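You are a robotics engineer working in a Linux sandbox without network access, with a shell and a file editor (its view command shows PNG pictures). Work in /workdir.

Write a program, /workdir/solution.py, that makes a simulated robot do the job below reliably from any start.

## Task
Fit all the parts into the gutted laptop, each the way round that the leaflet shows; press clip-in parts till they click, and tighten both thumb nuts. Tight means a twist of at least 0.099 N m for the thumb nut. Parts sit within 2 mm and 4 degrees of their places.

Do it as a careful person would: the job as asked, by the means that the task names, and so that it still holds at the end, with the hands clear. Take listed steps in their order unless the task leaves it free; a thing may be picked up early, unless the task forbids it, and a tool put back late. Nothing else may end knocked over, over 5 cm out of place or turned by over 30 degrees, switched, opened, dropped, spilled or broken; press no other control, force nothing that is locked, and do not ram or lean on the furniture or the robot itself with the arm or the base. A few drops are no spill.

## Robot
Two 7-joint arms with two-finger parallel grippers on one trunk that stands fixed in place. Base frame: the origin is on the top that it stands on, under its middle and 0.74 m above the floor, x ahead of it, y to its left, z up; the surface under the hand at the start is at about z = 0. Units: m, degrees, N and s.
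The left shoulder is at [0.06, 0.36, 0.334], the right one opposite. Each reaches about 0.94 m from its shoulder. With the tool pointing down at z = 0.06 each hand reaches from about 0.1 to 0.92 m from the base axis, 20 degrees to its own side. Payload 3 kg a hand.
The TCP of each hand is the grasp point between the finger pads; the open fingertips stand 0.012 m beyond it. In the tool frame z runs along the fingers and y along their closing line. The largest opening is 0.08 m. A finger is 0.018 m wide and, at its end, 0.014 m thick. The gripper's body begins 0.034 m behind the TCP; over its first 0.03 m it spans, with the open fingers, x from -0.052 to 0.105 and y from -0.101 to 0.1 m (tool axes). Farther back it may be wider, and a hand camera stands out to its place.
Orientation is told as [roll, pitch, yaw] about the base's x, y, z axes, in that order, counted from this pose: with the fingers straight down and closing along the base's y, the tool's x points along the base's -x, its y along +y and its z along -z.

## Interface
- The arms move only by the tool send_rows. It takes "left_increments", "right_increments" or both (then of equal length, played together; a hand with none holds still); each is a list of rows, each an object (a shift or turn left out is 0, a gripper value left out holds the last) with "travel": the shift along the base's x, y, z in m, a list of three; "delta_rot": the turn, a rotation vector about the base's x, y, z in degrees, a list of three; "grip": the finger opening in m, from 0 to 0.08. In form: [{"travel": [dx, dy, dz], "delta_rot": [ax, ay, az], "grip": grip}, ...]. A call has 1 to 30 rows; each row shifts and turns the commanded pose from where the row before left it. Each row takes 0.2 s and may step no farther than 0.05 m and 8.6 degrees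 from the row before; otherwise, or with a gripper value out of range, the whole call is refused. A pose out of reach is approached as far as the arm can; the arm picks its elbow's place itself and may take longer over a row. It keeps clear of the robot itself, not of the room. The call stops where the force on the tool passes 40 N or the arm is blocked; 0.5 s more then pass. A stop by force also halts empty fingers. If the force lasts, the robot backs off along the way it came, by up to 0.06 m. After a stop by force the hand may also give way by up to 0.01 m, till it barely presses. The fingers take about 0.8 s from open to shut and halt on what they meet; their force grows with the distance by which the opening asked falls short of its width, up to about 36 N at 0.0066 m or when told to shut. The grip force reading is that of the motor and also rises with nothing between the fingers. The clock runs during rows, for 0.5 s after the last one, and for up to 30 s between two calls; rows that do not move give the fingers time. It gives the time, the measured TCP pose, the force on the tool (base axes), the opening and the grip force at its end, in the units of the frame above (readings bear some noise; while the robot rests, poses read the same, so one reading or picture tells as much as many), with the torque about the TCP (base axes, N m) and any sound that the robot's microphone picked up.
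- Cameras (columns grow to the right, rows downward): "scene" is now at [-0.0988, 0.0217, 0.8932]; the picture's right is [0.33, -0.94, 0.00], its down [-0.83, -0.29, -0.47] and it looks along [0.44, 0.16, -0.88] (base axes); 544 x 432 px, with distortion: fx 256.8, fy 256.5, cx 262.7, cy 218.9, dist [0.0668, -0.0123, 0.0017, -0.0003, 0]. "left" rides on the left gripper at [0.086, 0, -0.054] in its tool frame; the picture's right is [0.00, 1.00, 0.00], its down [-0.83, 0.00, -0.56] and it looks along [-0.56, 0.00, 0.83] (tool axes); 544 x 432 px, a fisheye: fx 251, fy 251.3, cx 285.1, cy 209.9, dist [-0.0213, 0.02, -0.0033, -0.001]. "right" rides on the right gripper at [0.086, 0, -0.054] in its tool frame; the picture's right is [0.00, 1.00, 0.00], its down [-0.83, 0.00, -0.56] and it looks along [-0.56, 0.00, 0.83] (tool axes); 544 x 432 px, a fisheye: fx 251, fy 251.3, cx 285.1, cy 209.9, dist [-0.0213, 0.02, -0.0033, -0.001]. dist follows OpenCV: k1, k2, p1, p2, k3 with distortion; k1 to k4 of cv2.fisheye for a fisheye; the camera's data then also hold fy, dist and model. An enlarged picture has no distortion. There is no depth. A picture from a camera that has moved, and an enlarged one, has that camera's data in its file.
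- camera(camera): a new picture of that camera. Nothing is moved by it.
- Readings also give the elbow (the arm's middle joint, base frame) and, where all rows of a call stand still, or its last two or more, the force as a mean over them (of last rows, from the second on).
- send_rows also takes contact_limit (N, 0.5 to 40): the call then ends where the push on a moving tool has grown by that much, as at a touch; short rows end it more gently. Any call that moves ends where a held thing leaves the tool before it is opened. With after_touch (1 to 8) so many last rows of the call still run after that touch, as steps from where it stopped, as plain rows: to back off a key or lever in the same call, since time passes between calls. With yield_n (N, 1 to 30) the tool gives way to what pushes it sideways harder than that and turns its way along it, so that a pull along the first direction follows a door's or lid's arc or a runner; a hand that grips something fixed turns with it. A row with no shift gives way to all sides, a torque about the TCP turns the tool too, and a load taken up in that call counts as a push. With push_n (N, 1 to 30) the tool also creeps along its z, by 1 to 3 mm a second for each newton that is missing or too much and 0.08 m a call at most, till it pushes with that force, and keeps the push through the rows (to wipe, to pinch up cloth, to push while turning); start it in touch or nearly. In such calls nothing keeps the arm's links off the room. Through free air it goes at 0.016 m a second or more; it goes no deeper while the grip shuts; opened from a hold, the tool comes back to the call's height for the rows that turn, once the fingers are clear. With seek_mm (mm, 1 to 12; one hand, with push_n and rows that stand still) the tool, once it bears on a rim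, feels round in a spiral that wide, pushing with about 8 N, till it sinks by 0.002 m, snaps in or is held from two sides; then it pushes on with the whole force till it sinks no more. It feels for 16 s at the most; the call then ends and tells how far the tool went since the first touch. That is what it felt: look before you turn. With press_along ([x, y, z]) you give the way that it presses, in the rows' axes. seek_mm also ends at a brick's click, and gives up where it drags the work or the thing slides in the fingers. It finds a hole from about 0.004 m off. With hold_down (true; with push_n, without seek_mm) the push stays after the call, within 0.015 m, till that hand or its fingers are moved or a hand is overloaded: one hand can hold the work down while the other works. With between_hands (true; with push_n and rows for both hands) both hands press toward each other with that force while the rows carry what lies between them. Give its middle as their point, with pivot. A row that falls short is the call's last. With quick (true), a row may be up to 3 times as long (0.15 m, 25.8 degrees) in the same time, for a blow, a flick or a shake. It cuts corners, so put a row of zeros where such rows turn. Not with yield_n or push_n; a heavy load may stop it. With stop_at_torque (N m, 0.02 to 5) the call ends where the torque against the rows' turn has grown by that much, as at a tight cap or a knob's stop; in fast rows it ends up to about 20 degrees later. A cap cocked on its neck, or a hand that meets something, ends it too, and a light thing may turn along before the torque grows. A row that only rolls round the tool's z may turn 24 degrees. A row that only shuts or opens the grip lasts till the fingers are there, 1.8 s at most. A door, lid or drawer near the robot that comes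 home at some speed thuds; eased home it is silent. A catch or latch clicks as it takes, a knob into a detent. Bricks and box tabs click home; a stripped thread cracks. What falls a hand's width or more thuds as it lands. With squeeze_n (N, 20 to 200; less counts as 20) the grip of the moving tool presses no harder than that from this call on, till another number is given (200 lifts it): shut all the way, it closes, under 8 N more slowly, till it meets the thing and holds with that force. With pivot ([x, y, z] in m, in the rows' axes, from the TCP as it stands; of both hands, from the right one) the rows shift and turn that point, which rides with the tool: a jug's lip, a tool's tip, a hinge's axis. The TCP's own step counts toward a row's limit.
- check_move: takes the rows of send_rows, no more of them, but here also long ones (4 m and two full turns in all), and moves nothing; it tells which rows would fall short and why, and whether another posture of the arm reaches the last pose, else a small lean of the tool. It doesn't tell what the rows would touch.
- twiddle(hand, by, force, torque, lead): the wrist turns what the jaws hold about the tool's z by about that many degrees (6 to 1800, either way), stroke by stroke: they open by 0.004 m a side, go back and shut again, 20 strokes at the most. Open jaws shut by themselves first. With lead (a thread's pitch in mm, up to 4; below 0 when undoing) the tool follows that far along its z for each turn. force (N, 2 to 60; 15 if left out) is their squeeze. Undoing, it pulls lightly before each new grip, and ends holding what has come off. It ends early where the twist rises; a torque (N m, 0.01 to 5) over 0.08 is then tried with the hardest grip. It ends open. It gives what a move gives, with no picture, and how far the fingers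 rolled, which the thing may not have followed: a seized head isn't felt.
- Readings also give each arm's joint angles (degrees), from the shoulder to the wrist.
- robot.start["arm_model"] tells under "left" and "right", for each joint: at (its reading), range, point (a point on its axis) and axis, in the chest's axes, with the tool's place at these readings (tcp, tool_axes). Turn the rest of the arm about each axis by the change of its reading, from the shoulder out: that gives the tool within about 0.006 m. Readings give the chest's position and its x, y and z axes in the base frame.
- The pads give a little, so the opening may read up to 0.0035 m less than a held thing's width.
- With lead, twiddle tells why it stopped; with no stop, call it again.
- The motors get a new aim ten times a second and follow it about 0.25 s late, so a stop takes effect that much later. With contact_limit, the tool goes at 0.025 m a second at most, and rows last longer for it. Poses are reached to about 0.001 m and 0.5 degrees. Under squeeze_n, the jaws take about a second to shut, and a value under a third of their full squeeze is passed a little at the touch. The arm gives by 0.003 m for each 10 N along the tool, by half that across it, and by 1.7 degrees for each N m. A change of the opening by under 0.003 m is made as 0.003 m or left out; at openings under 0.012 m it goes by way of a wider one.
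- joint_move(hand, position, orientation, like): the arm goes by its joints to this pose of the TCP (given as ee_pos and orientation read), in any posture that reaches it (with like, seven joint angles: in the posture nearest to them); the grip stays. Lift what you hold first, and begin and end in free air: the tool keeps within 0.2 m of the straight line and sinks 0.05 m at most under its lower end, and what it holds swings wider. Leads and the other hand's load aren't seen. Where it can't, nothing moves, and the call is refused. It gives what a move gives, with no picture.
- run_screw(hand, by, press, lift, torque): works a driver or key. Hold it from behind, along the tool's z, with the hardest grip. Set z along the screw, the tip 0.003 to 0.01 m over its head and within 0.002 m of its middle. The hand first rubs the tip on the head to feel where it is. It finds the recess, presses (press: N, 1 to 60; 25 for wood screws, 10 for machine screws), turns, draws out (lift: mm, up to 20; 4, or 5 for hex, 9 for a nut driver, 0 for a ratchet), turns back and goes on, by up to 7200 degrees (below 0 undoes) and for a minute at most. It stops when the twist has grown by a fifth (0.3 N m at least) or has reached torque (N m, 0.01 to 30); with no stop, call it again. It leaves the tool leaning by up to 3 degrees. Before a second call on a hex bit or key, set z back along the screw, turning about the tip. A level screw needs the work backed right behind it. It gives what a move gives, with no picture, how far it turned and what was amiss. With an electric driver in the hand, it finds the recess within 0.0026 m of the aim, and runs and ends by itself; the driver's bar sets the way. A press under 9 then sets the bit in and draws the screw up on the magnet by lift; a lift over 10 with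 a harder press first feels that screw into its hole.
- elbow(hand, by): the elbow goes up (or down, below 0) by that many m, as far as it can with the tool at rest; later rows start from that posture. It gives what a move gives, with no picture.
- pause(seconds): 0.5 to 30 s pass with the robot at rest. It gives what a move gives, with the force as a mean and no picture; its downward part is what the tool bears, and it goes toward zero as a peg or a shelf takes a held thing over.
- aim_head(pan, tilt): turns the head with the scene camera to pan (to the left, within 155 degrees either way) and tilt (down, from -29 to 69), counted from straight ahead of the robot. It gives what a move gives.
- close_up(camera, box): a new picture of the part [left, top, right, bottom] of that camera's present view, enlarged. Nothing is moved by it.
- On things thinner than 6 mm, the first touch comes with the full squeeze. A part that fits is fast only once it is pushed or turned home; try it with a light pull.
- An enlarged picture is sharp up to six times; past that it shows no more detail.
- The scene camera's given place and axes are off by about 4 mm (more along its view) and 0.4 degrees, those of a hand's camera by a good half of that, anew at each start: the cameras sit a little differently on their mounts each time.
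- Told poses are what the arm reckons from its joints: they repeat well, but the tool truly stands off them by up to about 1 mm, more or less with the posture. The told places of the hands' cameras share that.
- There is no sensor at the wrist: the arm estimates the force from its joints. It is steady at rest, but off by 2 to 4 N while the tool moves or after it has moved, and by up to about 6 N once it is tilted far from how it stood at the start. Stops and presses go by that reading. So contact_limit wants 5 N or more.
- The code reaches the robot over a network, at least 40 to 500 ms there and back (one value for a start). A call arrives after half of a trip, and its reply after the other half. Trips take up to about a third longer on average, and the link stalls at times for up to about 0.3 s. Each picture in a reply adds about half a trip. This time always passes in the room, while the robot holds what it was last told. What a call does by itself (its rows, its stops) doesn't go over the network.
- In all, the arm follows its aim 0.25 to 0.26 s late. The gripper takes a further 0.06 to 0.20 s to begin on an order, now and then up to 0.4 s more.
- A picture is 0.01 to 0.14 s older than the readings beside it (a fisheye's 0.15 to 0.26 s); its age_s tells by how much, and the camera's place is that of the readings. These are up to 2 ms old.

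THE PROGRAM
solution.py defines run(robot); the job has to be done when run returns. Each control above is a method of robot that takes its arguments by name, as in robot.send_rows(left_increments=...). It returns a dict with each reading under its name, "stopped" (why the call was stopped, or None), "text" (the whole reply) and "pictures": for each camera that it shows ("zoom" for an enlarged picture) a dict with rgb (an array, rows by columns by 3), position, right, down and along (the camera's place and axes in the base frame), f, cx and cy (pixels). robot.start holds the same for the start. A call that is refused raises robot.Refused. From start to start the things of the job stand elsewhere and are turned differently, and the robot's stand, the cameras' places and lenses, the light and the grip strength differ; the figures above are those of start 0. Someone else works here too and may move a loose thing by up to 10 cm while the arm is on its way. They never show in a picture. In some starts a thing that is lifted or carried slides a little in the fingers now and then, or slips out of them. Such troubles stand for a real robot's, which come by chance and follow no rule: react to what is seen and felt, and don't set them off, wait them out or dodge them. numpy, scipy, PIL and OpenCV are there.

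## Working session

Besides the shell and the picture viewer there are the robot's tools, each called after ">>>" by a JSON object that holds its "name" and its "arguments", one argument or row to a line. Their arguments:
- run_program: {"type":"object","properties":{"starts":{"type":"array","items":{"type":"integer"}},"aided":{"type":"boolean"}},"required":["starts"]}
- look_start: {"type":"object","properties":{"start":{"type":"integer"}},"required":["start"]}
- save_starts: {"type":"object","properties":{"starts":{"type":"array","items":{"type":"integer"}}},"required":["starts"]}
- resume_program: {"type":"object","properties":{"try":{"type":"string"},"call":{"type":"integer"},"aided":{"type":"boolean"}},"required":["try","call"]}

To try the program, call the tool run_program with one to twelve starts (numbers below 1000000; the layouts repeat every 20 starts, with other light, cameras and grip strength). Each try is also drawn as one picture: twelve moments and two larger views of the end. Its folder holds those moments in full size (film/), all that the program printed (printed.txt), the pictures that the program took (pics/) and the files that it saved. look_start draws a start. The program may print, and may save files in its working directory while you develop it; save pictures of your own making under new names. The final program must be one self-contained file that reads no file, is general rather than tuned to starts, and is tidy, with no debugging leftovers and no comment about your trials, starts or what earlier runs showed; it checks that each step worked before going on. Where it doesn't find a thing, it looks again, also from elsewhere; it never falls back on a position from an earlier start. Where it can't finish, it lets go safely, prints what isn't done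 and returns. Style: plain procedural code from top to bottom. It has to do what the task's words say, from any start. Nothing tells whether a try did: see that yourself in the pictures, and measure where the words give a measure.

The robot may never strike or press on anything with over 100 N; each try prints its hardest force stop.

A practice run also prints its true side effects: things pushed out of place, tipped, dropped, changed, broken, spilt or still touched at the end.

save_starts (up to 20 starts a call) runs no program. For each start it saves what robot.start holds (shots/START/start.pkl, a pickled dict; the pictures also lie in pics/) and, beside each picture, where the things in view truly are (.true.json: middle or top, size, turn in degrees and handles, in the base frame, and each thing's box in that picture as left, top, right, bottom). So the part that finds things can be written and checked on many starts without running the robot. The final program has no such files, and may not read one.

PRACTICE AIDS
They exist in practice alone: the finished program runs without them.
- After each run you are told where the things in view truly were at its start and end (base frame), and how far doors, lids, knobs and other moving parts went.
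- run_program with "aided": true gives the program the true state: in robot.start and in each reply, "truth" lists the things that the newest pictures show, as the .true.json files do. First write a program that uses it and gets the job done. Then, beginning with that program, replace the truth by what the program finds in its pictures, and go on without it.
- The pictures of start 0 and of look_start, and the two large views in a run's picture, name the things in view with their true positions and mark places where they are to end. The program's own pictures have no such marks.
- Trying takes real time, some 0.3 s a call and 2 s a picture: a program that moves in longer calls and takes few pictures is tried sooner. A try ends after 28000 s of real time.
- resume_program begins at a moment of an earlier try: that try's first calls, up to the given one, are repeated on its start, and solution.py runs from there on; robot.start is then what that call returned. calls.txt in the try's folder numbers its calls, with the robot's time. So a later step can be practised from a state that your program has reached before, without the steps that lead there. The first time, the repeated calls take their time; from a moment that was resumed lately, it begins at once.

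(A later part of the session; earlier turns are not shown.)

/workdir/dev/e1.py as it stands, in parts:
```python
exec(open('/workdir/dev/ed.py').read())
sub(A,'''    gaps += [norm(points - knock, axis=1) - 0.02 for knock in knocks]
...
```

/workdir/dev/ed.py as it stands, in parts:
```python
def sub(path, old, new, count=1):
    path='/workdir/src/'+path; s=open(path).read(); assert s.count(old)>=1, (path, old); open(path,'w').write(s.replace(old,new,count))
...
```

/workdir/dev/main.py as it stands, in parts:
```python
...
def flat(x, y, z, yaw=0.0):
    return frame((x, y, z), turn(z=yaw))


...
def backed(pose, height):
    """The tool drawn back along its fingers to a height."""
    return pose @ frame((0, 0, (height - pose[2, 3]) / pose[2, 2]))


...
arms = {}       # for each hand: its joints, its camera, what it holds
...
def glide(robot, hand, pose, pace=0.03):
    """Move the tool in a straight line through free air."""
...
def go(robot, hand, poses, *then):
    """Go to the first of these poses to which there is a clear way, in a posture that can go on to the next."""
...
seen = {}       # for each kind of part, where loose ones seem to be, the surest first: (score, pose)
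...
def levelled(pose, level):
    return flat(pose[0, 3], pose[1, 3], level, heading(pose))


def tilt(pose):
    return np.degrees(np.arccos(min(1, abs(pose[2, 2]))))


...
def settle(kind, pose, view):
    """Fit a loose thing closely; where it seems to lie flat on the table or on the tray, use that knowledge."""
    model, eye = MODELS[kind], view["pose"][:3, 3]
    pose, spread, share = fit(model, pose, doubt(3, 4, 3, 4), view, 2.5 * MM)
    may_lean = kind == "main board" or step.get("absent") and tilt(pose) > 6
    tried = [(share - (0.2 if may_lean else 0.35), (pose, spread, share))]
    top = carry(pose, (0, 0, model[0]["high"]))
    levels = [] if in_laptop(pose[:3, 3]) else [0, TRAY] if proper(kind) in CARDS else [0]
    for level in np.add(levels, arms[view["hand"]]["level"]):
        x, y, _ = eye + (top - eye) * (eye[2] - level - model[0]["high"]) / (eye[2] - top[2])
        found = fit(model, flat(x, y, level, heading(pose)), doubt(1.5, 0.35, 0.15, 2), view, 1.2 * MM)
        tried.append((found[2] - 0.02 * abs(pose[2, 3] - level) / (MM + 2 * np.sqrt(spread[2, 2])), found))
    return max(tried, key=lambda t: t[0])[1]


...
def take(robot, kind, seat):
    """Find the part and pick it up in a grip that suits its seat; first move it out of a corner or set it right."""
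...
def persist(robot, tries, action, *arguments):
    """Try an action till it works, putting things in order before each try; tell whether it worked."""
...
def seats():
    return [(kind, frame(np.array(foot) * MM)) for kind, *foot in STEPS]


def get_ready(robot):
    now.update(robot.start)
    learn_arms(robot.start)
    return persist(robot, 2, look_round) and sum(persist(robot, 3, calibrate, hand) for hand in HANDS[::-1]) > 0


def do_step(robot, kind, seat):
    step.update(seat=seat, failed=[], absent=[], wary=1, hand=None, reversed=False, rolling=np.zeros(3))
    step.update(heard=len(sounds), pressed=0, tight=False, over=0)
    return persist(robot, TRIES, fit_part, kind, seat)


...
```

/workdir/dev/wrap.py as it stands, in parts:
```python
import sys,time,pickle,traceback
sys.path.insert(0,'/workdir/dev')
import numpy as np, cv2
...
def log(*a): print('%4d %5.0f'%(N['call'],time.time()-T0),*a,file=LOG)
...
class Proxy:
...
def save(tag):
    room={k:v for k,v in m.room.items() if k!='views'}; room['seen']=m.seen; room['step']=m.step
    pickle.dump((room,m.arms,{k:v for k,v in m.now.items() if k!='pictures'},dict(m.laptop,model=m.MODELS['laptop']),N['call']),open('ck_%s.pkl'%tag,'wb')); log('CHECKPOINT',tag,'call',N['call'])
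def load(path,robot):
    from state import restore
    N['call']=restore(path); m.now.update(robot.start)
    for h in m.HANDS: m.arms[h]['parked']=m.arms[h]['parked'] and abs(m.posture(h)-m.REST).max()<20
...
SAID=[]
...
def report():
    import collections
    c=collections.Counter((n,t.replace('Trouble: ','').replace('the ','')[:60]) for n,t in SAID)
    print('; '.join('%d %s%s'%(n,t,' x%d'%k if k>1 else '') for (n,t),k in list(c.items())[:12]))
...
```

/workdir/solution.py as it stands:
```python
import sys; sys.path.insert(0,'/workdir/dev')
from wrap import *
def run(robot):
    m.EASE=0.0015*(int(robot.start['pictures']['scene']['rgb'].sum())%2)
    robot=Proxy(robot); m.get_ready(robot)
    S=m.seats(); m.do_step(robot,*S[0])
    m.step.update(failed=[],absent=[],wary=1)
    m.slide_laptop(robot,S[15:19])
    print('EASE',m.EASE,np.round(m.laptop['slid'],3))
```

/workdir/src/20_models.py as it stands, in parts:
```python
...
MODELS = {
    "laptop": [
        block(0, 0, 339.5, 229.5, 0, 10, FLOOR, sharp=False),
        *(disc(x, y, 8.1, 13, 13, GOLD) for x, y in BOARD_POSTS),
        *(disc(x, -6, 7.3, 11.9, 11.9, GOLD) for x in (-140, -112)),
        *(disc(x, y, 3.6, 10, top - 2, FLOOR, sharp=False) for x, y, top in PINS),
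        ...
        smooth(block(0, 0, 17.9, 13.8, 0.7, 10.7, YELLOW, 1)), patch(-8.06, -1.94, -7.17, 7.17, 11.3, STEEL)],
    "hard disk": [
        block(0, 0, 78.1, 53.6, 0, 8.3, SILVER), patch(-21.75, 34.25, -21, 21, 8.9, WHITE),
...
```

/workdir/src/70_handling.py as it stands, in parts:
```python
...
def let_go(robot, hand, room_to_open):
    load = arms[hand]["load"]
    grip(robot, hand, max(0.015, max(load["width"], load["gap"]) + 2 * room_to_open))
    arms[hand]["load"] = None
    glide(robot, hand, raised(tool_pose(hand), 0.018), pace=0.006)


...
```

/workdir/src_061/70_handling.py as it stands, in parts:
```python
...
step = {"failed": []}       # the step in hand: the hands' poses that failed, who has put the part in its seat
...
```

>>> {"name": "run_program", "arguments": {
  "starts": [167,174,189,197,147,154,169,177,127,134,149,157]
}}

```text
start 167: the program ran to its end; ended at 393 s after 224 calls; force stops 8, the hardest at 40 N; side effects: none; picture: runs/089_start167/film.png
truly, at the start (base frame, m): gutted laptop middle [0.331, 0.413, 0.009], turned -91.0 degrees; main board middle [0.082, 0.644, 0.009], turned -97.0 degrees; heat sink middle [0.432, 0.68, 0.009], turned -84.0 degrees; cooling fan middle [0.446, 0.82, 0.005], turned 88.0 degrees; port board middle [0.339, -0.066, 0.005], turned -7.0 degrees; laptop speaker middle [0.44, 0.046, 0.005], turned -145.0 degrees; laptop speaker middle [0.095, 0.031, 0.005], turned -57.0 degrees; processor middle [0.249, 0.088, 0.015], turned -90.0 degrees; ram module middle [0.243, 0.162, 0.016], turned -90.0 degrees; ram module middle [0.305, 0.162, 0.016], turned -90.0 degrees; solid state stick middle [0.307, 0.064, 0.016], turned -90.0 degrees; wifi card middle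 [0.249, 0.028, 0.016], turned -90.0 degrees; coin cell middle [0.303, -0.008, 0.016], turned -90.0 degrees; thumb nut middle [0.128, 0.215, 0.005], turned -151.0 degrees; thumb nut middle [0.606, -0.012, 0.005], turned -149.0 degrees; charging jack middle [0.184, 0.059, 0.006], turned 53.0 degrees
truly, at the end (base frame, m): gutted laptop middle [0.363, 0.413, 0.009], turned -91.0 degrees; main board middle [0.396, 0.38, 0.022], turned -91.0 degrees; heat sink middle [0.432, 0.68, 0.009], turned -84.0 degrees; cooling fan middle [0.446, 0.82, 0.005], turned 88.0 degrees; port board middle [0.339, -0.066, 0.005], turned -7.0 degrees; laptop speaker middle [0.44, 0.046, 0.005], turned -145.0 degrees; laptop speaker middle [0.095, 0.031, 0.005], turned -57.0 degrees; processor middle [0.249, 0.088, 0.015], turned -90.0 degrees; ram module middle [0.243, 0.162, 0.016], turned -90.0 degrees; ram module middle [0.305, 0.162, 0.016], turned -90.0 degrees; solid state stick middle [0.307, 0.064, 0.016], turned -90.0 degrees; wifi card middle [0.249, 0.028, 0.016], turned -90.0 degrees; coin cell middle [0.303, -0.008, 0.016], turned -90.0 degrees; thumb nut middle [0.128, 0.215, 0.005], turned -151.0 degrees; thumb nut middle [0.606, -0.012, 0.005], turned -149.0 degrees; charging jack middle [0.184, 0.059, 0.006], turned 53.0 degrees
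EASE 0.0015 [ 0.032 -0.     0.   ]

start 174: the program ran to its end; ended at 396 s after 240 calls; force stops 0; side effects: none; picture: runs/089_start174/film.png
truly, at the start (base frame, m): gutted laptop middle [0.324, 0.324, 0.009], turned -89.0 degrees; main board middle [0.234, 0.754, 0.018], turned 76.0 degrees; heat sink middle [0.431, 0.594, 0.009], turned -105.0 degrees; cooling fan middle [0.427, 0.819, 0.005], turned 167.0 degrees; port board middle [0.407, -0.003, 0.005], turned -126.0 degrees; laptop speaker middle [0.512, -0.089, 0.005], turned -3.0 degrees; laptop speaker middle [0.427, 0.086, 0.005], turned 86.0 degrees; processor middle [0.249, -0.012, 0.015], turned -90.0 degrees; ram module middle [0.243, 0.062, 0.016], turned -90.0 degrees; ram module middle [0.305, 0.062, 0.016], turned -90.0 degrees; solid state stick middle [0.307, -0.036, 0.016], turned -90.0 degrees; wifi card middle [0.249, -0.072, 0.016], turned -90.0 degrees; coin cell middle [0.303, -0.108, 0.016], turned -90.0 degrees; thumb nut middle [0.554, 0.235, 0.005], turned -85.0 degrees; charging jack middle [0.691, 0.17, 0.006], turned -122.0 degrees; hinge cover middle [0.08, -0.087, 0.005], turned -159.0 degrees
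truly, at the end (base frame, m): gutted laptop middle [0.364, 0.325, 0.009], turned -89.0 degrees; main board middle [0.398, 0.294, 0.022], turned -89.0 degrees; heat sink middle [0.431, 0.594, 0.009], turned -105.0 degrees; cooling fan middle [0.427, 0.819, 0.005], turned 167.0 degrees; port board middle [0.407, -0.003, 0.005], turned -126.0 degrees; laptop speaker middle [0.512, -0.089, 0.005], turned -3.0 degrees; laptop speaker middle [0.427, 0.086, 0.005], turned 86.0 degrees; processor middle [0.249, -0.012, 0.015], turned -90.0 degrees; ram module middle [0.243, 0.062, 0.016], turned -90.0 degrees; ram module middle [0.305, 0.062, 0.016], turned -90.0 degrees; solid state stick middle [0.307, -0.036, 0.016], turned -90.0 degrees; wifi card middle [0.249, -0.072, 0.016], turned -90.0 degrees; thumb nut middle [0.554, 0.235, 0.005], turned -85.0 degrees; charging jack middle [0.691, 0.17, 0.006], turned -122.0 degrees; hinge cover middle [0.08, -0.087, 0.005], turned -159.0 degrees; hinge cover middle [0.17, 0.002, 0.005], turned -158.0 degrees
EASE 0.0015 [0.04  0.001 0.   ]

start 189: the program ran to its end; ended at 371 s after 208 calls; force stops 5, the hardest at 40 N; side effects: none; picture: runs/089_start189/film.png
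truly, at the start (base frame, m): gutted laptop middle [0.318, 0.51, 0.009], turned -89.0 degrees; main board middle [0.148, 0.834, 0.016], turned -16.0 degrees; heat sink middle [0.411, 0.814, 0.009], turned -100.0 degrees; cooling fan middle [0.228, 0.99, 0.005], turned -127.0 degrees; port board middle [0.524, 0.022, 0.005], turned -128.0 degrees; laptop speaker middle [0.489, 0.323, 0.005], turned -77.0 degrees; laptop speaker middle [0.367, -0.025, 0.005], turned 92.0 degrees; processor middle [0.228, 0.169, 0.015], turned -95.0 degrees; ram module middle [0.229, 0.243, 0.016], turned -95.0 degrees; ram module middle [0.291, 0.238, 0.016], turned -95.0 degrees; solid state stick middle [0.284, 0.14, 0.016], turned -95.0 degrees; wifi card middle [0.223, 0.109, 0.016], turned -95.0 degrees; coin cell middle [0.274, 0.069, 0.016], turned -95.0 degrees; thumb nut middle [0.443, 0.152, 0.005], turned 83.0 degrees; charging jack middle [0.439, 0.212, 0.006], turned -140.0 degrees; hinge cover middle [0.378, 0.047, 0.005], turned -20.0 degrees
truly, at the end (base frame, m): gutted laptop middle [0.355, 0.51, 0.009], turned -89.0 degrees; main board middle [0.389, 0.479, 0.022], turned -89.0 degrees; heat sink middle [0.411, 0.814, 0.009], turned -100.0 degrees; cooling fan middle [0.228, 0.99, 0.005], turned -127.0 degrees; port board middle [0.524, 0.022, 0.005], turned -128.0 degrees; laptop speaker middle [0.489, 0.323, 0.005], turned -77.0 degrees; laptop speaker middle [0.367, -0.025, 0.005], turned 92.0 degrees; processor middle [0.228, 0.169, 0.015], turned -95.0 degrees; ram module middle [0.229, 0.243, 0.016], turned -95.0 degrees; ram module middle [0.291, 0.238, 0.016], turned -95.0 degrees; solid state stick middle [0.284, 0.14, 0.016], turned -95.0 degrees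; wifi card middle [0.223, 0.109, 0.016], turned -95.0 degrees; coin cell middle [0.274, 0.069, 0.016], turned -95.0 degrees; thumb nut middle [0.443, 0.152, 0.005], turned 83.0 degrees; charging jack middle [0.439, 0.212, 0.006], turned -140.0 degrees; hinge cover middle [0.378, 0.047, 0.005], turned -20.0 degrees
EASE 0.0015 [0.037 0.001 0.   ]

start 197: the program ran to its end; ended at 371 s after 231 calls; force stops 8, the hardest at 40 N; side effects: none; picture: runs/089_start197/film.png
truly, at the start (base frame, m): gutted laptop middle [0.325, 0.42, 0.009], turned -90.0 degrees; main board middle [0.207, 0.735, 0.018], turned -158.0 degrees; heat sink middle [0.438, 0.689, 0.009], turned -106.0 degrees; cooling fan middle [0.403, 0.876, 0.005], turned 6.0 degrees; port board middle [0.052, 0.166, 0.005], turned -114.0 degrees; laptop speaker middle [0.486, 0.099, 0.005], turned -89.0 degrees; laptop speaker middle [0.138, 0.267, 0.005], turned 4.0 degrees; processor middle [0.249, 0.088, 0.015], turned -90.0 degrees; ram module middle [0.243, 0.162, 0.016], turned -90.0 degrees; ram module middle [0.305, 0.162, 0.016], turned -90.0 degrees; solid state stick middle [0.307, 0.064, 0.016], turned -90.0 degrees; wifi card middle [0.249, 0.028, 0.016], turned -90.0 degrees; coin cell middle [0.303, -0.008, 0.016], turned -90.0 degrees; thumb nut middle [0.506, 0.046, 0.005], turned -42.0 degrees; thumb nut middle [0.539, 0.193, 0.005], turned -80.0 degrees; charging jack middle [0.467, 0.199, 0.006], turned -108.0 degrees
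truly, at the end (base frame, m): gutted laptop middle [0.36, 0.421, 0.009], turned -90.0 degrees; main board middle [0.394, 0.389, 0.022], turned -90.0 degrees; heat sink middle [0.438, 0.689, 0.009], turned -106.0 degrees; cooling fan middle [0.403, 0.876, 0.005], turned 6.0 degrees; port board middle [0.052, 0.166, 0.005], turned -114.0 degrees; laptop speaker middle [0.486, 0.099, 0.005], turned -89.0 degrees; laptop speaker middle [0.138, 0.267, 0.005], turned 4.0 degrees; processor middle [0.249, 0.088, 0.015], turned -90.0 degrees; ram module middle [0.243, 0.162, 0.016], turned -90.0 degrees; ram module middle [0.305, 0.162, 0.016], turned -90.0 degrees; solid state stick middle [0.307, 0.064, 0.016], turned -90.0 degrees; wifi card middle [0.249, 0.028, 0.016], turned -90.0 degrees; coin cell middle [0.303, -0.008, 0.016], turned -90.0 degrees; thumb nut middle [0.506, 0.046, 0.005], turned -42.0 degrees; thumb nut middle [0.539, 0.193, 0.005], turned -80.0 degrees; charging jack middle [0.467, 0.199, 0.006], turned -108.0 degrees
EASE 0.0 [ 0.033 -0.     0.   ]

start 147: the program ran to its end; ended at 372 s after 226 calls; force stops 3, the hardest at 40 N; side effects: none; picture: runs/089_start147/film.png
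truly, at the start (base frame, m): gutted laptop middle [0.331, 0.413, 0.009], turned -91.0 degrees; main board middle [0.082, 0.644, 0.009], turned -97.0 degrees; heat sink middle [0.432, 0.68, 0.009], turned -84.0 degrees; cooling fan middle [0.446, 0.82, 0.005], turned 88.0 degrees; port board middle [0.339, -0.066, 0.005], turned -7.0 degrees; laptop speaker middle [0.44, 0.046, 0.005], turned -145.0 degrees; laptop speaker middle [0.095, 0.031, 0.005], turned -57.0 degrees; processor middle [0.249, 0.088, 0.015], turned -90.0 degrees; ram module middle [0.243, 0.162, 0.016], turned -90.0 degrees; ram module middle [0.305, 0.162, 0.016], turned -90.0 degrees; solid state stick middle [0.307, 0.064, 0.016], turned -90.0 degrees; wifi card middle [0.249, 0.028, 0.016], turned -90.0 degrees; coin cell middle [0.303, -0.008, 0.016], turned -90.0 degrees; thumb nut middle [0.128, 0.215, 0.005], turned -151.0 degrees; thumb nut middle [0.606, -0.012, 0.005], turned -149.0 degrees; charging jack middle [0.184, 0.059, 0.006], turned 53.0 degrees
truly, at the end (base frame, m): gutted laptop middle [0.369, 0.413, 0.009], turned -91.0 degrees; main board middle [0.402, 0.38, 0.022], turned -91.0 degrees; heat sink middle [0.432, 0.68, 0.009], turned -84.0 degrees; cooling fan middle [0.446, 0.82, 0.005], turned 88.0 degrees; port board middle [0.339, -0.066, 0.005], turned -7.0 degrees; laptop speaker middle [0.44, 0.046, 0.005], turned -145.0 degrees; laptop speaker middle [0.095, 0.031, 0.005], turned -57.0 degrees; processor middle [0.249, 0.088, 0.015], turned -90.0 degrees; ram module middle [0.243, 0.162, 0.016], turned -90.0 degrees; ram module middle [0.305, 0.162, 0.016], turned -90.0 degrees; solid state stick middle [0.307, 0.064, 0.016], turned -90.0 degrees;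 wifi card middle [0.249, 0.028, 0.016], turned -90.0 degrees; coin cell middle [0.303, -0.008, 0.016], turned -90.0 degrees; thumb nut middle [0.128, 0.215, 0.005], turned -151.0 degrees; thumb nut middle [0.606, -0.012, 0.005], turned -149.0 degrees; charging jack middle [0.184, 0.059, 0.006], turned 53.0 degrees
EASE 0.0 [ 0.038 -0.001  0.   ]

start 154: the program ran to its end; ended at 382 s after 241 calls; force stops 6, the hardest at 40 N; side effects: none; picture: runs/089_start154/film.png
truly, at the start (base frame, m): gutted laptop middle [0.324, 0.324, 0.009], turned -89.0 degrees; main board middle [0.234, 0.754, 0.018], turned 76.0 degrees; heat sink middle [0.431, 0.593, 0.009], turned -105.0 degrees; cooling fan middle [0.427, 0.819, 0.005], turned 166.0 degrees; port board middle [0.407, -0.003, 0.005], turned -126.0 degrees; laptop speaker middle [0.512, -0.089, 0.005], turned -3.0 degrees; laptop speaker middle [0.427, 0.086, 0.005], turned 86.0 degrees; processor middle [0.249, -0.012, 0.015], turned -90.0 degrees; ram module middle [0.243, 0.062, 0.016], turned -90.0 degrees; ram module middle [0.305, 0.062, 0.016], turned -90.0 degrees; solid state stick middle [0.307, -0.036, 0.016], turned -90.0 degrees; wifi card middle [0.249, -0.072, 0.016], turned -90.0 degrees; coin cell middle [0.303, -0.108, 0.016], turned -90.0 degrees; thumb nut middle [0.554, 0.235, 0.005], turned -85.0 degrees; charging jack middle [0.691, 0.169, 0.006], turned -122.0 degrees; hinge cover middle [0.08, -0.087, 0.005], turned -159.0 degrees
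truly, at the end (base frame, m): gutted laptop middle [0.363, 0.324, 0.009], turned -89.0 degrees; main board middle [0.398, 0.293, 0.022], turned -89.0 degrees; heat sink middle [0.431, 0.593, 0.009], turned -105.0 degrees; cooling fan middle [0.427, 0.819, 0.005], turned 166.0 degrees; port board middle [0.407, -0.003, 0.005], turned -126.0 degrees; laptop speaker middle [0.512, -0.089, 0.005], turned -3.0 degrees; laptop speaker middle [0.427, 0.086, 0.005], turned 86.0 degrees; processor middle [0.249, -0.012, 0.015], turned -90.0 degrees; ram module middle [0.243, 0.062, 0.016], turned -90.0 degrees; ram module middle [0.305, 0.062, 0.016], turned -90.0 degrees; solid state stick middle [0.307, -0.036, 0.016], turned -90.0 degrees; wifi card middle [0.249, -0.072, 0.016], turned -90.0 degrees; coin cell middle [0.303, -0.108, 0.016], turned -90.0 degrees; thumb nut middle [0.554, 0.235, 0.005], turned -85.0 degrees; charging jack middle [0.691, 0.169, 0.006], turned -122.0 degrees; hinge cover middle [0.08, -0.087, 0.005], turned -159.0 degrees
EASE 0.0015 [0.036 0.001 0.   ]

start 169: the program ran to its end; ended at 334 s after 199 calls; force stops 6, the hardest at 40 N; side effects: none; picture: runs/089_start169/film.png
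truly, at the start (base frame, m): gutted laptop middle [0.318, 0.51, 0.009], turned -89.0 degrees; main board middle [0.148, 0.834, 0.016], turned -16.0 degrees; heat sink middle [0.411, 0.814, 0.009], turned -100.0 degrees; cooling fan middle [0.228, 0.99, 0.005], turned -127.0 degrees; port board middle [0.524, 0.022, 0.005], turned -128.0 degrees; laptop speaker middle [0.489, 0.323, 0.005], turned -77.0 degrees; laptop speaker middle [0.367, -0.025, 0.005], turned 92.0 degrees; processor middle [0.228, 0.169, 0.015], turned -95.0 degrees; ram module middle [0.229, 0.243, 0.016], turned -95.0 degrees; ram module middle [0.291, 0.238, 0.016], turned -95.0 degrees; solid state stick middle [0.284, 0.14, 0.016], turned -95.0 degrees; wifi card middle [0.223, 0.109, 0.016], turned -95.0 degrees; coin cell middle [0.274, 0.069, 0.016], turned -95.0 degrees; thumb nut middle [0.443, 0.152, 0.005], turned 83.0 degrees; charging jack middle [0.439, 0.212, 0.006], turned -140.0 degrees; hinge cover middle [0.378, 0.047, 0.005], turned -20.0 degrees
truly, at the end (base frame, m): gutted laptop middle [0.356, 0.511, 0.009], turned -88.0 degrees; main board middle [0.39, 0.481, 0.022], turned -88.0 degrees; heat sink middle [0.411, 0.814, 0.009], turned -100.0 degrees; cooling fan middle [0.228, 0.99, 0.005], turned -127.0 degrees; port board middle [0.524, 0.022, 0.005], turned -128.0 degrees; laptop speaker middle [0.489, 0.323, 0.005], turned -77.0 degrees; laptop speaker middle [0.367, -0.025, 0.005], turned 92.0 degrees; processor middle [0.228, 0.169, 0.015], turned -95.0 degrees; ram module middle [0.229, 0.243, 0.016], turned -95.0 degrees; ram module middle [0.291, 0.238, 0.016], turned -95.0 degrees; solid state stick middle [0.284, 0.14, 0.016], turned -95.0 degrees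; wifi card middle [0.223, 0.109, 0.016], turned -95.0 degrees; coin cell middle [0.274, 0.069, 0.016], turned -95.0 degrees; thumb nut middle [0.443, 0.152, 0.005], turned 83.0 degrees; charging jack middle [0.439, 0.212, 0.006], turned -140.0 degrees; hinge cover middle [0.378, 0.047, 0.005], turned -20.0 degrees
EASE 0.0 [0.038 0.001 0.   ]

start 177: the program ran to its end; ended at 615 s after 317 calls; force stops 6, the hardest at 40 N; side effects: none; picture: runs/089_start177/film.png
truly, at the start (base frame, m): gutted laptop middle [0.325, 0.42, 0.009], turned -90.0 degrees; main board middle [0.207, 0.735, 0.018], turned -158.0 degrees; heat sink middle [0.438, 0.689, 0.009], turned -106.0 degrees; cooling fan middle [0.403, 0.876, 0.005], turned 6.0 degrees; port board middle [0.052, 0.166, 0.005], turned -114.0 degrees; laptop speaker middle [0.486, 0.099, 0.005], turned -89.0 degrees; laptop speaker middle [0.138, 0.267, 0.005], turned 4.0 degrees; processor middle [0.249, 0.088, 0.015], turned -90.0 degrees; ram module middle [0.243, 0.162, 0.016], turned -90.0 degrees; ram module middle [0.305, 0.162, 0.016], turned -90.0 degrees; solid state stick middle [0.307, 0.064, 0.016], turned -90.0 degrees; wifi card middle [0.249, 0.028, 0.016], turned -90.0 degrees; coin cell middle [0.303, -0.008, 0.016], turned -90.0 degrees; thumb nut middle [0.506, 0.046, 0.005], turned -42.0 degrees; thumb nut middle [0.539, 0.193, 0.005], turned -80.0 degrees; charging jack middle [0.467, 0.199, 0.006], turned -108.0 degrees
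truly, at the end (base frame, m): gutted laptop middle [0.321, 0.391, 0.009], turned -89.0 degrees; main board middle [0.355, 0.359, 0.022], turned -89.0 degrees; heat sink middle [0.438, 0.689, 0.009], turned -106.0 degrees; cooling fan middle [0.403, 0.876, 0.005], turned 6.0 degrees; port board middle [0.052, 0.166, 0.005], turned -114.0 degrees; laptop speaker middle [0.486, 0.099, 0.005], turned -89.0 degrees; laptop speaker middle [0.138, 0.267, 0.005], turned 4.0 degrees; processor middle [0.249, 0.088, 0.015], turned -90.0 degrees; ram module middle [0.243, 0.162, 0.016], turned -90.0 degrees; ram module middle [0.305, 0.162, 0.016], turned -90.0 degrees; solid state stick middle [0.307, 0.064, 0.016], turned -90.0 degrees; wifi card middle [0.249, 0.028, 0.016], turned -90.0 degrees; coin cell middle [0.303, -0.008, 0.016], turned -90.0 degrees; thumb nut middle [0.506, 0.046, 0.005], turned -42.0 degrees; thumb nut middle [0.539, 0.193, 0.005], turned -80.0 degrees; charging jack middle [0.467, 0.199, 0.006], turned -108.0 degrees
EASE 0.0 [0.037 0.    0.   ]

start 127: the program ran to its end; ended at 403 s after 231 calls; force stops 5, the hardest at 40 N; side effects: none; picture: runs/089_start127/film.png
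truly, at the start (base frame, m): gutted laptop middle [0.331, 0.413, 0.009], turned -91.0 degrees; main board middle [0.082, 0.645, 0.009], turned -97.0 degrees; heat sink middle [0.432, 0.68, 0.009], turned -84.0 degrees; cooling fan middle [0.445, 0.82, 0.005], turned 88.0 degrees; port board middle [0.339, -0.066, 0.005], turned -7.0 degrees; laptop speaker middle [0.44, 0.046, 0.005], turned -145.0 degrees; laptop speaker middle [0.095, 0.031, 0.005], turned -57.0 degrees; processor middle [0.249, 0.088, 0.015], turned -90.0 degrees; ram module middle [0.243, 0.162, 0.016], turned -90.0 degrees; ram module middle [0.305, 0.162, 0.016], turned -90.0 degrees; solid state stick middle [0.307, 0.064, 0.016], turned -90.0 degrees; wifi card middle [0.249, 0.028, 0.016], turned -90.0 degrees; coin cell middle [0.303, -0.008, 0.016], turned -90.0 degrees; thumb nut middle [0.128, 0.215, 0.005], turned -151.0 degrees; thumb nut middle [0.606, -0.012, 0.005], turned -149.0 degrees; charging jack middle [0.184, 0.059, 0.006], turned 53.0 degrees
truly, at the end (base frame, m): gutted laptop middle [0.368, 0.413, 0.009], turned -91.0 degrees; main board middle [0.401, 0.381, 0.022], turned -91.0 degrees; heat sink middle [0.432, 0.68, 0.009], turned -84.0 degrees; cooling fan middle [0.445, 0.82, 0.005], turned 88.0 degrees; port board middle [0.339, -0.066, 0.005], turned -7.0 degrees; laptop speaker middle [0.44, 0.046, 0.005], turned -145.0 degrees; laptop speaker middle [0.095, 0.031, 0.005], turned -57.0 degrees; processor middle [0.249, 0.088, 0.015], turned -90.0 degrees; ram module middle [0.243, 0.162, 0.016], turned -90.0 degrees; ram module middle [0.305, 0.162, 0.016], turned -90.0 degrees; solid state stick middle [0.307, 0.064, 0.016], turned -90.0 degrees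; wifi card middle [0.249, 0.028, 0.016], turned -90.0 degrees; coin cell middle [0.303, -0.008, 0.016], turned -90.0 degrees; thumb nut middle [0.128, 0.215, 0.005], turned -151.0 degrees; thumb nut middle [0.606, -0.012, 0.005], turned -149.0 degrees; charging jack middle [0.184, 0.059, 0.006], turned 53.0 degrees
EASE 0.0 [ 0.037 -0.     0.   ]

start 134: the program ran to its end; ended at 388 s after 236 calls; force stops 3, the hardest at 40 N; side effects: none; picture: runs/089_start134/film.png
truly, at the start (base frame, m): gutted laptop middle [0.324, 0.324, 0.009], turned -89.0 degrees; main board middle [0.234, 0.754, 0.018], turned 76.0 degrees; heat sink middle [0.431, 0.593, 0.009], turned -105.0 degrees; cooling fan middle [0.427, 0.819, 0.005], turned 166.0 degrees; port board middle [0.407, -0.003, 0.005], turned -126.0 degrees; laptop speaker middle [0.512, -0.089, 0.005], turned -3.0 degrees; laptop speaker middle [0.427, 0.086, 0.005], turned 86.0 degrees; processor middle [0.249, -0.012, 0.015], turned -90.0 degrees; ram module middle [0.243, 0.062, 0.016], turned -90.0 degrees; ram module middle [0.305, 0.062, 0.016], turned -90.0 degrees; solid state stick middle [0.307, -0.036, 0.016], turned -90.0 degrees; wifi card middle [0.249, -0.072, 0.016], turned -90.0 degrees; coin cell middle [0.303, -0.108, 0.016], turned -90.0 degrees; thumb nut middle [0.554, 0.235, 0.005], turned -85.0 degrees; charging jack middle [0.691, 0.169, 0.006], turned -122.0 degrees; hinge cover middle [0.08, -0.087, 0.005], turned -159.0 degrees
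truly, at the end (base frame, m): gutted laptop middle [0.364, 0.324, 0.009], turned -89.0 degrees; main board middle [0.398, 0.293, 0.022], turned -89.0 degrees; heat sink middle [0.431, 0.593, 0.009], turned -105.0 degrees; cooling fan middle [0.427, 0.819, 0.005], turned 166.0 degrees; port board middle [0.407, -0.003, 0.005], turned -126.0 degrees; laptop speaker middle [0.512, -0.089, 0.005], turned -3.0 degrees; laptop speaker middle [0.427, 0.086, 0.005], turned 86.0 degrees; processor middle [0.249, -0.012, 0.015], turned -90.0 degrees; ram module middle [0.243, 0.062, 0.016], turned -90.0 degrees; ram module middle [0.305, 0.062, 0.016], turned -90.0 degrees; solid state stick middle [0.307, -0.036, 0.016], turned -90.0 degrees; wifi card middle [0.249, -0.072, 0.016], turned -90.0 degrees; thumb nut middle [0.554, 0.235, 0.005], turned -85.0 degrees; charging jack middle [0.691, 0.169, 0.006], turned -122.0 degrees; hinge cover middle [0.08, -0.087, 0.005], turned -159.0 degrees; hinge cover middle [0.17, 0.002, 0.005], turned -158.0 degrees
EASE 0.0015 [0.04  0.001 0.   ]

start 149: the program ran to its end; ended at 379 s after 203 calls; force stops 5, the hardest at 40 N; side effects: none; picture: runs/089_start149/film.png
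truly, at the start (base frame, m): gutted laptop middle [0.318, 0.51, 0.009], turned -89.0 degrees; main board middle [0.148, 0.834, 0.016], turned -16.0 degrees; heat sink middle [0.411, 0.814, 0.009], turned -100.0 degrees; cooling fan middle [0.228, 0.99, 0.005], turned -127.0 degrees; port board middle [0.524, 0.022, 0.005], turned -128.0 degrees; laptop speaker middle [0.489, 0.323, 0.005], turned -77.0 degrees; laptop speaker middle [0.367, -0.025, 0.005], turned 92.0 degrees; processor middle [0.228, 0.169, 0.015], turned -95.0 degrees; ram module middle [0.229, 0.243, 0.016], turned -95.0 degrees; ram module middle [0.291, 0.238, 0.016], turned -95.0 degrees; solid state stick middle [0.284, 0.14, 0.016], turned -95.0 degrees; wifi card middle [0.223, 0.109, 0.016], turned -95.0 degrees; coin cell middle [0.274, 0.069, 0.016], turned -95.0 degrees; thumb nut middle [0.443, 0.152, 0.005], turned 83.0 degrees; charging jack middle [0.439, 0.212, 0.006], turned -140.0 degrees; hinge cover middle [0.378, 0.047, 0.005], turned -20.0 degrees
truly, at the end (base frame, m): gutted laptop middle [0.355, 0.511, 0.009], turned -88.0 degrees; main board middle [0.39, 0.48, 0.022], turned -88.0 degrees; heat sink middle [0.411, 0.814, 0.009], turned -100.0 degrees; cooling fan middle [0.228, 0.99, 0.005], turned -127.0 degrees; port board middle [0.524, 0.022, 0.005], turned -128.0 degrees; laptop speaker middle [0.489, 0.323, 0.005], turned -77.0 degrees; laptop speaker middle [0.367, -0.025, 0.005], turned 92.0 degrees; processor middle [0.228, 0.169, 0.015], turned -95.0 degrees; ram module middle [0.229, 0.243, 0.016], turned -95.0 degrees; ram module middle [0.291, 0.238, 0.016], turned -95.0 degrees; solid state stick middle [0.284, 0.14, 0.016], turned -95.0 degrees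; wifi card middle [0.223, 0.109, 0.016], turned -95.0 degrees; coin cell middle [0.274, 0.069, 0.016], turned -95.0 degrees; thumb nut middle [0.443, 0.152, 0.005], turned 83.0 degrees; charging jack middle [0.439, 0.212, 0.006], turned -140.0 degrees; hinge cover middle [0.378, 0.047, 0.005], turned -20.0 degrees
EASE 0.0015 [0.037 0.001 0.   ]

start 157: the program ran to its end; ended at 389 s after 226 calls; force stops 6, the hardest at 40 N; side effects: none; picture: runs/089_start157/film.png
truly, at the start (base frame, m): gutted laptop middle [0.325, 0.42, 0.009], turned -90.0 degrees; main board middle [0.207, 0.735, 0.018], turned -158.0 degrees; heat sink middle [0.438, 0.689, 0.009], turned -106.0 degrees; cooling fan middle [0.403, 0.876, 0.005], turned 6.0 degrees; port board middle [0.052, 0.166, 0.005], turned -114.0 degrees; laptop speaker middle [0.486, 0.099, 0.005], turned -89.0 degrees; laptop speaker middle [0.138, 0.267, 0.005], turned 4.0 degrees; processor middle [0.249, 0.088, 0.015], turned -90.0 degrees; ram module middle [0.243, 0.162, 0.016], turned -90.0 degrees; ram module middle [0.305, 0.162, 0.016], turned -90.0 degrees; solid state stick middle [0.307, 0.064, 0.016], turned -90.0 degrees; wifi card middle [0.249, 0.028, 0.016], turned -90.0 degrees; coin cell middle [0.303, -0.008, 0.016], turned -90.0 degrees; thumb nut middle [0.506, 0.046, 0.005], turned -42.0 degrees; thumb nut middle [0.539, 0.193, 0.005], turned -80.0 degrees; charging jack middle [0.467, 0.199, 0.006], turned -108.0 degrees
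truly, at the end (base frame, m): gutted laptop middle [0.364, 0.42, 0.009], turned -90.0 degrees; main board middle [0.398, 0.389, 0.022], turned -90.0 degrees; heat sink middle [0.438, 0.689, 0.009], turned -106.0 degrees; cooling fan middle [0.403, 0.876, 0.005], turned 6.0 degrees; port board middle [0.052, 0.166, 0.005], turned -114.0 degrees; laptop speaker middle [0.486, 0.099, 0.005], turned -89.0 degrees; laptop speaker middle [0.138, 0.267, 0.005], turned 4.0 degrees; processor middle [0.249, 0.088, 0.015], turned -90.0 degrees; ram module middle [0.243, 0.162, 0.016], turned -90.0 degrees; ram module middle [0.305, 0.162, 0.016], turned -90.0 degrees; solid state stick middle [0.307, 0.064, 0.016], turned -90.0 degrees; wifi card middle [0.249, 0.028, 0.016], turned -90.0 degrees; coin cell middle [0.303, -0.008, 0.016], turned -90.0 degrees; thumb nut middle [0.506, 0.046, 0.005], turned -42.0 degrees; thumb nut middle [0.539, 0.193, 0.005], turned -80.0 degrees; charging jack middle [0.467, 0.199, 0.006], turned -108.0 degrees
EASE 0.0 [0.036 0.    0.   ]
```

```bash
cd /workdir && cp runs/087_start188/solution.py solution.py; for s in 197 174 177; do echo == $s; tac runs/089_start$s/log.txt | awk '/<come_down/{print; exit} {print}' | tac | grep -v "fit \|picture" | sed 's/STOP stopped in/STOP/; s/(left hand): the force on the tool passed its limit at 40 N (the readings are from after the stop); the commanded pose is now the measured one//' | cut -c1-230 | head -16; done; for s in 167 174 189 197; do tac runs/088_start$s/log.txt | awk '/<slide_laptop/{f=1} f{print} f&&/<come_down/{exit}' | tac | grep "heard" | sed 's/.*heard/heard/' | cut -c1-60; done
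```

```text
== 197
 213   366 <come_down 3.1s ('left', '(423.86 420.57 26.17 | -179.92 0.11 179.72)')
 214   366 send l  ([0.0, 0.1, -2.5], [-0.0, -0.0, -0.0]) t 345.2 (423.4 420.7 30.1) [0.0, -0.1, -0.3] F [1.4, -0.1, 0.3] gap 0.0161 gf 0.1  
 215   367 send l  ([0.4, 0.0, -2.5], [-0.0, -0.0, -0.0]) t 346.6 (423.7 420.6 28.1) [0.0, -0.1, -0.3] F [1.8, 1.3, -1.7] gap 0.0161 gf 0.1  
 216   367 send l  ([0.1, 0.0, -1.9], [-0.0, -0.0, -0.0]) t 347.8 (424.6 420.5 25.7) [0.0, -0.1, -0.3] F [1.2, 0.1, -1.4] gap 0.0161 gf 0.1  
 217   368 send l  ([43.3, -0.2, 0.5], [-0.1, -0.0, 0.0]) t 350.4 (436.8 420.0 25.8) [0.0, 0.5, 0.0] F [-0.5, -0.5, -1.7] gap 0.0161 gf 0.0 STOP row 10  stops so far: 1, the hardest at 40 N
 218   369 send l  ([31.1, -0.2, 0.4], [-0.1, -0.6, -0.3]) t 352.1 (441.1 420.0 26.6) [0.0, 0.9, 0.2] F [1.3, -0.6, -1.9] gap 0.0161 gf 0.0 STOP row 6  stops so far: 2, the hardest at 40 N
 219   370 send l  ([26.8, -0.1, -0.4], [-0.1, -1.0, -0.5]) t 353.8 (445.0 419.5 27.1) [-0.1, 1.3, 0.2] F [1.0, -0.5, -1.1] gap 0.0161 gf 0.1 STOP row 6  stops so far: 3, the hardest at 40 N
 220   371 send l  ([22.9, -0.1, -0.9], [0.0, -1.4, -0.5]) t 356.0 (453.1 419.5 27.3) [-0.2, 1.0, 0.2] F [0.3, 1.1, -0.1] gap 0.0161 gf 0.1 STOP row 9  stops so far: 4, the hardest at 40 N
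 221   372 send l  ([14.8, -0.1, -1.1], [0.1, -1.1, -0.5]) t 357.8 (456.2 419.9 26.6) [-0.3, 0.8, 0.0] F [-1.4, 0.0, -0.3] gap 0.0161 gf 0.0 STOP row 6  stops so far: 5, the hardest at 40 N
 222   373 send l  ([11.7, -0.1, -0.4], [0.2, -0.9, -0.3]) t 359.4 (457.3 419.7 26.8) [-0.3, 1.0, 0.2] F [-1.9, 0.9, 0.5] gap 0.0161 gf 0.0 STOP row 5  stops so far: 6, the hardest at 40 N
 223   374 send l  ([10.6, -0.1, -0.6], [0.2, -1.1, -0.5]) t 361.1 (460.4 419.9 26.5) [-0.3, 1.0, -0.1] F [-0.3, 1.2, -0.5] gap 0.0161 gf 0.1 STOP row 6  stops so far: 7, the hardest at 40 N
 224   374 send l  ([7.5, -0.0, -0.3], [0.2, -1.1, -0.2]) t 362.6 (463.7 420.1 25.7) [-0.4, 0.5, 0.0] F [2.3, 1.5, -0.6] gap 0.0161 gf 0.0 STOP row 5  stops so far: 8, the hardest at 40 N
 225   375 send l  ([-2.0, 0.0, 0.0], [0, 0, 0]) t 363.5 (461.2 420.3 25.6) [-0.4, 0.5, 0.0] F [2.1, -0.9, -0.5] gap 0.0161 gf 0.0  stops so far: 8, the hardest at 40 N
 226   375 send l  ([0.4, 0.3, 44.4], [0.0, -0.0, 0.0]) t 364.9 (461.3 420.0 70.4) [-0.4, 0.5, 0.0] F [-0.2, 0.4, 0.3] gap 0.0161 gf 0.0  stops so far: 8, the hardest at 40 N
 227   375 join l  0.0 t 366.5 (435.9 431.7 215.2) [-0.3, 0.3, 6.6] F [1.7, 0.2, -1.2] gap 0.0161 gf 0.1  stops so far: 8, the hardest at 40 N
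 228   376 join l  0.0 t 368.3 (337.8 424.3 360.5) [-0.1, 0.0, 12.7] F [1.0, 0.3, -1.8] gap 0.0161 gf 0.1  stops so far: 8, the hardest at 40 N
== 174
 223   346 <come_down 3.9s ('right', '(422.61 325.72 25.37 | -179.86 0.04 -178.80)')
 224   347 send r  ([0.0, -0.7, -2.5], [-0.0, 0.0, -0.0]) t 370.5 (422.2 326.0 28.6) [0.0, 0.2, 1.2] F [-0.2, -1.0, -0.2] gap 0.016 gf 0.1  
 225   347 send r  ([0.3, -0.2, -2.5], [-0.0, 0.0, -0.0]) t 371.9 (422.8 325.4 26.1) [0.0, 0.2, 1.2] F [-0.5, -1.2, 1.3] gap 0.016 gf 0.0  
 226   347 send r  ([-0.2, 0.3, -0.7], [-0.0, 0.0, -0.0]) t 373.0 (422.9 325.5 25.1) [0.0, 0.2, 1.2] F [-0.8, -0.5, 1.0] gap 0.016 gf 0.0  
 227   350 send r  ([43.7, 0.9, 1.8], [-0.1, -0.2, -0.0]) t 378.2 (460.8 328.2 28.4) [-0.4, 0.5, 1.4] F [-10.9, 1.1, 3.4] gap 0.016 gf 0.0  
 228   351 send r  ([5.8, 0.1, -1.5], [0.3, -0.5, -0.2]) t 379.7 (466.4 328.6 27.6) [-0.2, -0.1, 1.2] F [-13.5, -2.1, 6.6] gap 0.016 gf 0.0  
 229   352 send r  ([-8.0, -0.2, 0.0], [0, 0, 0]) t 381.1 (464.5 325.2 26.4) [-0.4, -0.5, 1.0] F [-0.2, -0.2, 1.0] gap 0.016 gf 0.0  
 230   352 send r  ([-0.4, 0.3, 43.6], [0.0, 0.0, -0.0]) t 382.6 (464.3 326.1 69.5) [-0.2, -0.5, 1.0] F [-1.1, -1.7, 1.3] gap 0.016 gf 0.0  
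 231   353 join r  1.0 t 384.2 (387.9 318.4 215.2) [-0.1, -0.2, 35.1] F [0.4, -1.8, 0.5] gap 0.016 gf 0.1  
 232   353 join r  2.0 t 385.8 (294.4 247.7 359.8) [-0.1, -0.3, 69.1] F [0.5, -0.9, -0.8] gap 0.016 gf 0.0  
 234   357 join r  2.0 t 388.6 (447.9 -93.1 502.4) [-0.2, -0.1, 56.9] F [-0.6, 0.4, 0.5] gap 0.016 gf 0.0  
 235   357 join r  0.0 t 390.0 (406.5 -252.8 573.9) [0.0, -0.2, 50.8] F [-0.2, -1.4, 1.1] gap 0.016 gf 0.0  
 236   358 join r  1.0 t 391.4 (296.2 -360.2 646.3) [-0.1, -0.1, 45.0] F [1.0, -1.2, 1.6] gap 0.016 gf 0.0  
 237   358 joint_move REFUSED it found no way there; nothing moved
 237   358 join l  1.0 t 393.5 (460.8 335.5 398.4) [0.1, -0.1, -25.8] F [-2.7, -0.1, 1.7] gap 0.0602 gf 0.0  
 238   359 join l  1.0 t 395.3 (412.7 319.7 150.0) [-0.2, 0.0, -6.5] F [-0.6, 0.5, 0.8] gap 0.0602 gf 0.1  
== 177
 297   442 <come_down 3.8s ('left', '(382.91 391.42 26.94 | -179.81 -0.04 -179.27)')
 298   443 send l  ([0.3, -0.4, -2.5], [0.0, -0.0, 0.0]) t 581.9 (382.9 390.7 30.8) [-0.2, 0.1, 0.7] F [-0.3, 0.3, 1.2] gap 0.0164 gf 0.1  
 299   443 send l  ([0.0, 0.6, -2.5], [0.0, -0.0, 0.0]) t 583.6 (382.9 391.8 28.4) [-0.2, 0.1, 0.7] F [-0.4, 0.1, 0.4] gap 0.0164 gf 0.0  
 300   443 send l  ([0.0, -0.3, -1.5], [0.0, -0.0, 0.0]) t 585.2 (382.9 391.6 27.4) [-0.2, 0.1, 0.7] F [-0.1, -0.4, 0.4] gap 0.0164 gf 0.0  
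 301   444 send l  ([0.0, -0.1, -0.5], [0.0, -0.0, 0.0]) t 586.5 (382.9 391.8 26.4) [-0.2, 0.1, 0.7] F [0.0, -0.1, 0.4] gap 0.0164 gf 0.0  
 302   444 send l  ([44.0, 0.6, 0.5], [0.0, -0.1, 0.0]) t 588.8 (388.2 391.5 25.9) [-0.2, 0.6, 0.7] F [-1.2, -0.5, 0.6] gap 0.0164 gf 0.1 STOP row 7  stops so far: 1, the hardest at 40 N
 303   445 send l  ([38.7, 0.5, 1.0], [0.0, -0.6, 0.0]) t 591.1 (394.3 390.8 26.2) [-0.3, 1.1, 0.6] F [-0.3, 0.5, 0.6] gap 0.0164 gf 0.1 STOP row 7  stops so far: 2, the hardest at 40 N
 304   446 send l  ([32.6, 0.4, 0.7], [0.1, -1.1, 0.1]) t 593.7 (403.0 391.2 27.5) [-0.3, 1.4, 0.7] F [-2.7, -0.6, 0.0] gap 0.0164 gf 0.2 STOP row 9  stops so far: 3, the hardest at 40 N
 305   447 send l  ([23.9, 0.3, -0.6], [0.1, -1.4, 0.0]) t 595.6 (405.7 390.9 27.3) [-0.3, 1.5, 0.8] F [-2.9, -0.1, 0.2] gap 0.0164 gf 0.2 STOP row 6  stops so far: 4, the hardest at 40 N
 306   449 send l  ([21.2, 0.3, -0.4], [0.1, -1.5, -0.1]) t 599.0 (423.0 390.3 26.8) [-0.4, 0.7, 0.6] F [-11.3, 0.1, 4.7] gap 0.0161 gf 0.0  stops so far: 4, the hardest at 40 N
 307   450 send l  ([3.9, 0.1, 0.1], [0.2, -0.7, 0.1]) t 600.2 (423.9 390.8 27.4) [-0.4, 0.8, 0.7] F [-0.2, -2.0, -0.8] gap 0.0161 gf 0.1 STOP row 3  stops so far: 5, the hardest at 40 N
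 308   450 send l  ([3.0, 0.0, -0.5], [0.2, -0.8, 0.0]) t 601.8 (423.9 391.0 25.8) [-0.4, 0.2, 0.7] F [-0.7, 0.6, 0.3] gap 0.0164 gf 0.1 STOP row 3  stops so far: 6, the hardest at 40 N
 309   451 send l  ([3.0, 0.0, 1.1], [0.2, -0.2, 0.0]) t 603.2 (424.0 391.1 25.9) [-0.4, 0.6, 0.7] F [-7.4, 0.8, 0.5] gap 0.0164 gf 0.3  stops so far: 6, the hardest at 40 N
 310   452 send l  ([-8.0, -0.1, 0.0], [0, 0, 0]) t 605.0 (418.5 391.0 27.3) [-0.4, 0.2, 0.6] F [0.6, 0.2, 0.9] gap 0.0164 gf 0.1  stops so far: 6, the hardest at 40 N
 311   453 send l  ([0.1, 0.3, 42.7], [-0.0, -0.0, 0.0]) t 606.7 (418.8 390.9 69.8) [-0.4, 0.2, 0.7] F [1.1, -0.1, -0.7] gap 0.0164 gf 0.0  stops so far: 6, the hardest at 40 N
 312   453 join l  0.0 t 608.7 (401.2 407.5 214.1) [-0.3, 0.0, 4.7] F [0.3, 0.4, -1.7] gap 0.0164 gf 0.1  stops so far: 6, the hardest at 40 N
```

```bash
cd /workdir && cp src/70_handling.py dev/handling_straddle.py && cp src_087/70_handling.py src_087/20_models.py src/ && python - <<'EOF'
exec(open('/workdir/dev/ed.py').read())
sub(L,'step.get("absent") and tilt(pose) > 6','step["absent"] and tilt(pose) > 6')
EOF
sh build.sh; diff -r src_087 src; rm -rf dev/locks; mkdir dev/locks
cat > t_lean.py <<'EOF'
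import sys,os; sys.path.insert(0,'/workdir/dev')
from wrap import *
V=[('port board',.2795,.262),('port board',.277,.275),('port board',.272,.29),('port board',.281,.255),('ram module',.275,.29),('solid state stick',.273,.29),
   ('wifi card',.272,.285),('speaker',.273,.285),('hinge cover',.270,.285),('cooling fan',.279,.285),('hard disk',.279,.285),('processor',.275,.285)]
def variant(robot):
    for i in range(12):
        try: os.mkdir('/workdir/dev/locks/%d'%i); return i
        except FileExistsError: pass
        except OSError: break
    return int(robot.start['pictures']['scene']['rgb'].sum())%12
def run(robot):
    kind,x,y=V[variant(robot)]
    robot=Proxy(robot); m.get_ready(robot)
    S=m.seats(); m.do_step(robot,*S[0])
    seat=[s for k,s in S if k==kind][0]
    m.step.update(seat=seat, failed=[], absent=[], wary=1, hand=None, reversed=False, rolling=np.zeros(3))
    def drop(robot):
        hand=m.take(robot,kind,seat); load=m.arms[hand]['load']
        rim=m.MODELS[kind][0]['rim']; yaw0=-88 if np.ptp(rim[:,0])>np.ptp(rim[:,1]) else 2
        for yaw in (yaw0,yaw0+180):
            target=m.flat(x,y,0.02,yaw); tool=target@m.inv(load['pose'])
            try: m.go(robot,hand,[m.backed(tool,m.CRUISE)],tool); break
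            except m.Trouble: pass
        m.glide(robot,hand,tool,pace=0.01); m.let_go(robot,hand,0.008)
        m.seen[kind].insert(0,(1,m.levelled(target,0)))
    m.persist(robot,4,drop); log('STEP 50',kind); SAID.clear()
    ok=m.do_step(robot,kind,seat); print(kind,x,y,ok); report()
    for h in m.HANDS: m.persist(robot,2,m.park,h)
EOF
cp t_lean.py solution.py
```

```text
diff -r src_087/60_locating.py src/60_locating.py
155c155,156
<     tried = [(share - (0.2 if kind == "main board" else 0.35), (pose, spread, share))]
---
>     may_lean = kind == "main board" or step["absent"] and tilt(pose) > 6
>     tried = [(share - (0.2 if may_lean else 0.35), (pose, spread, share))]
```

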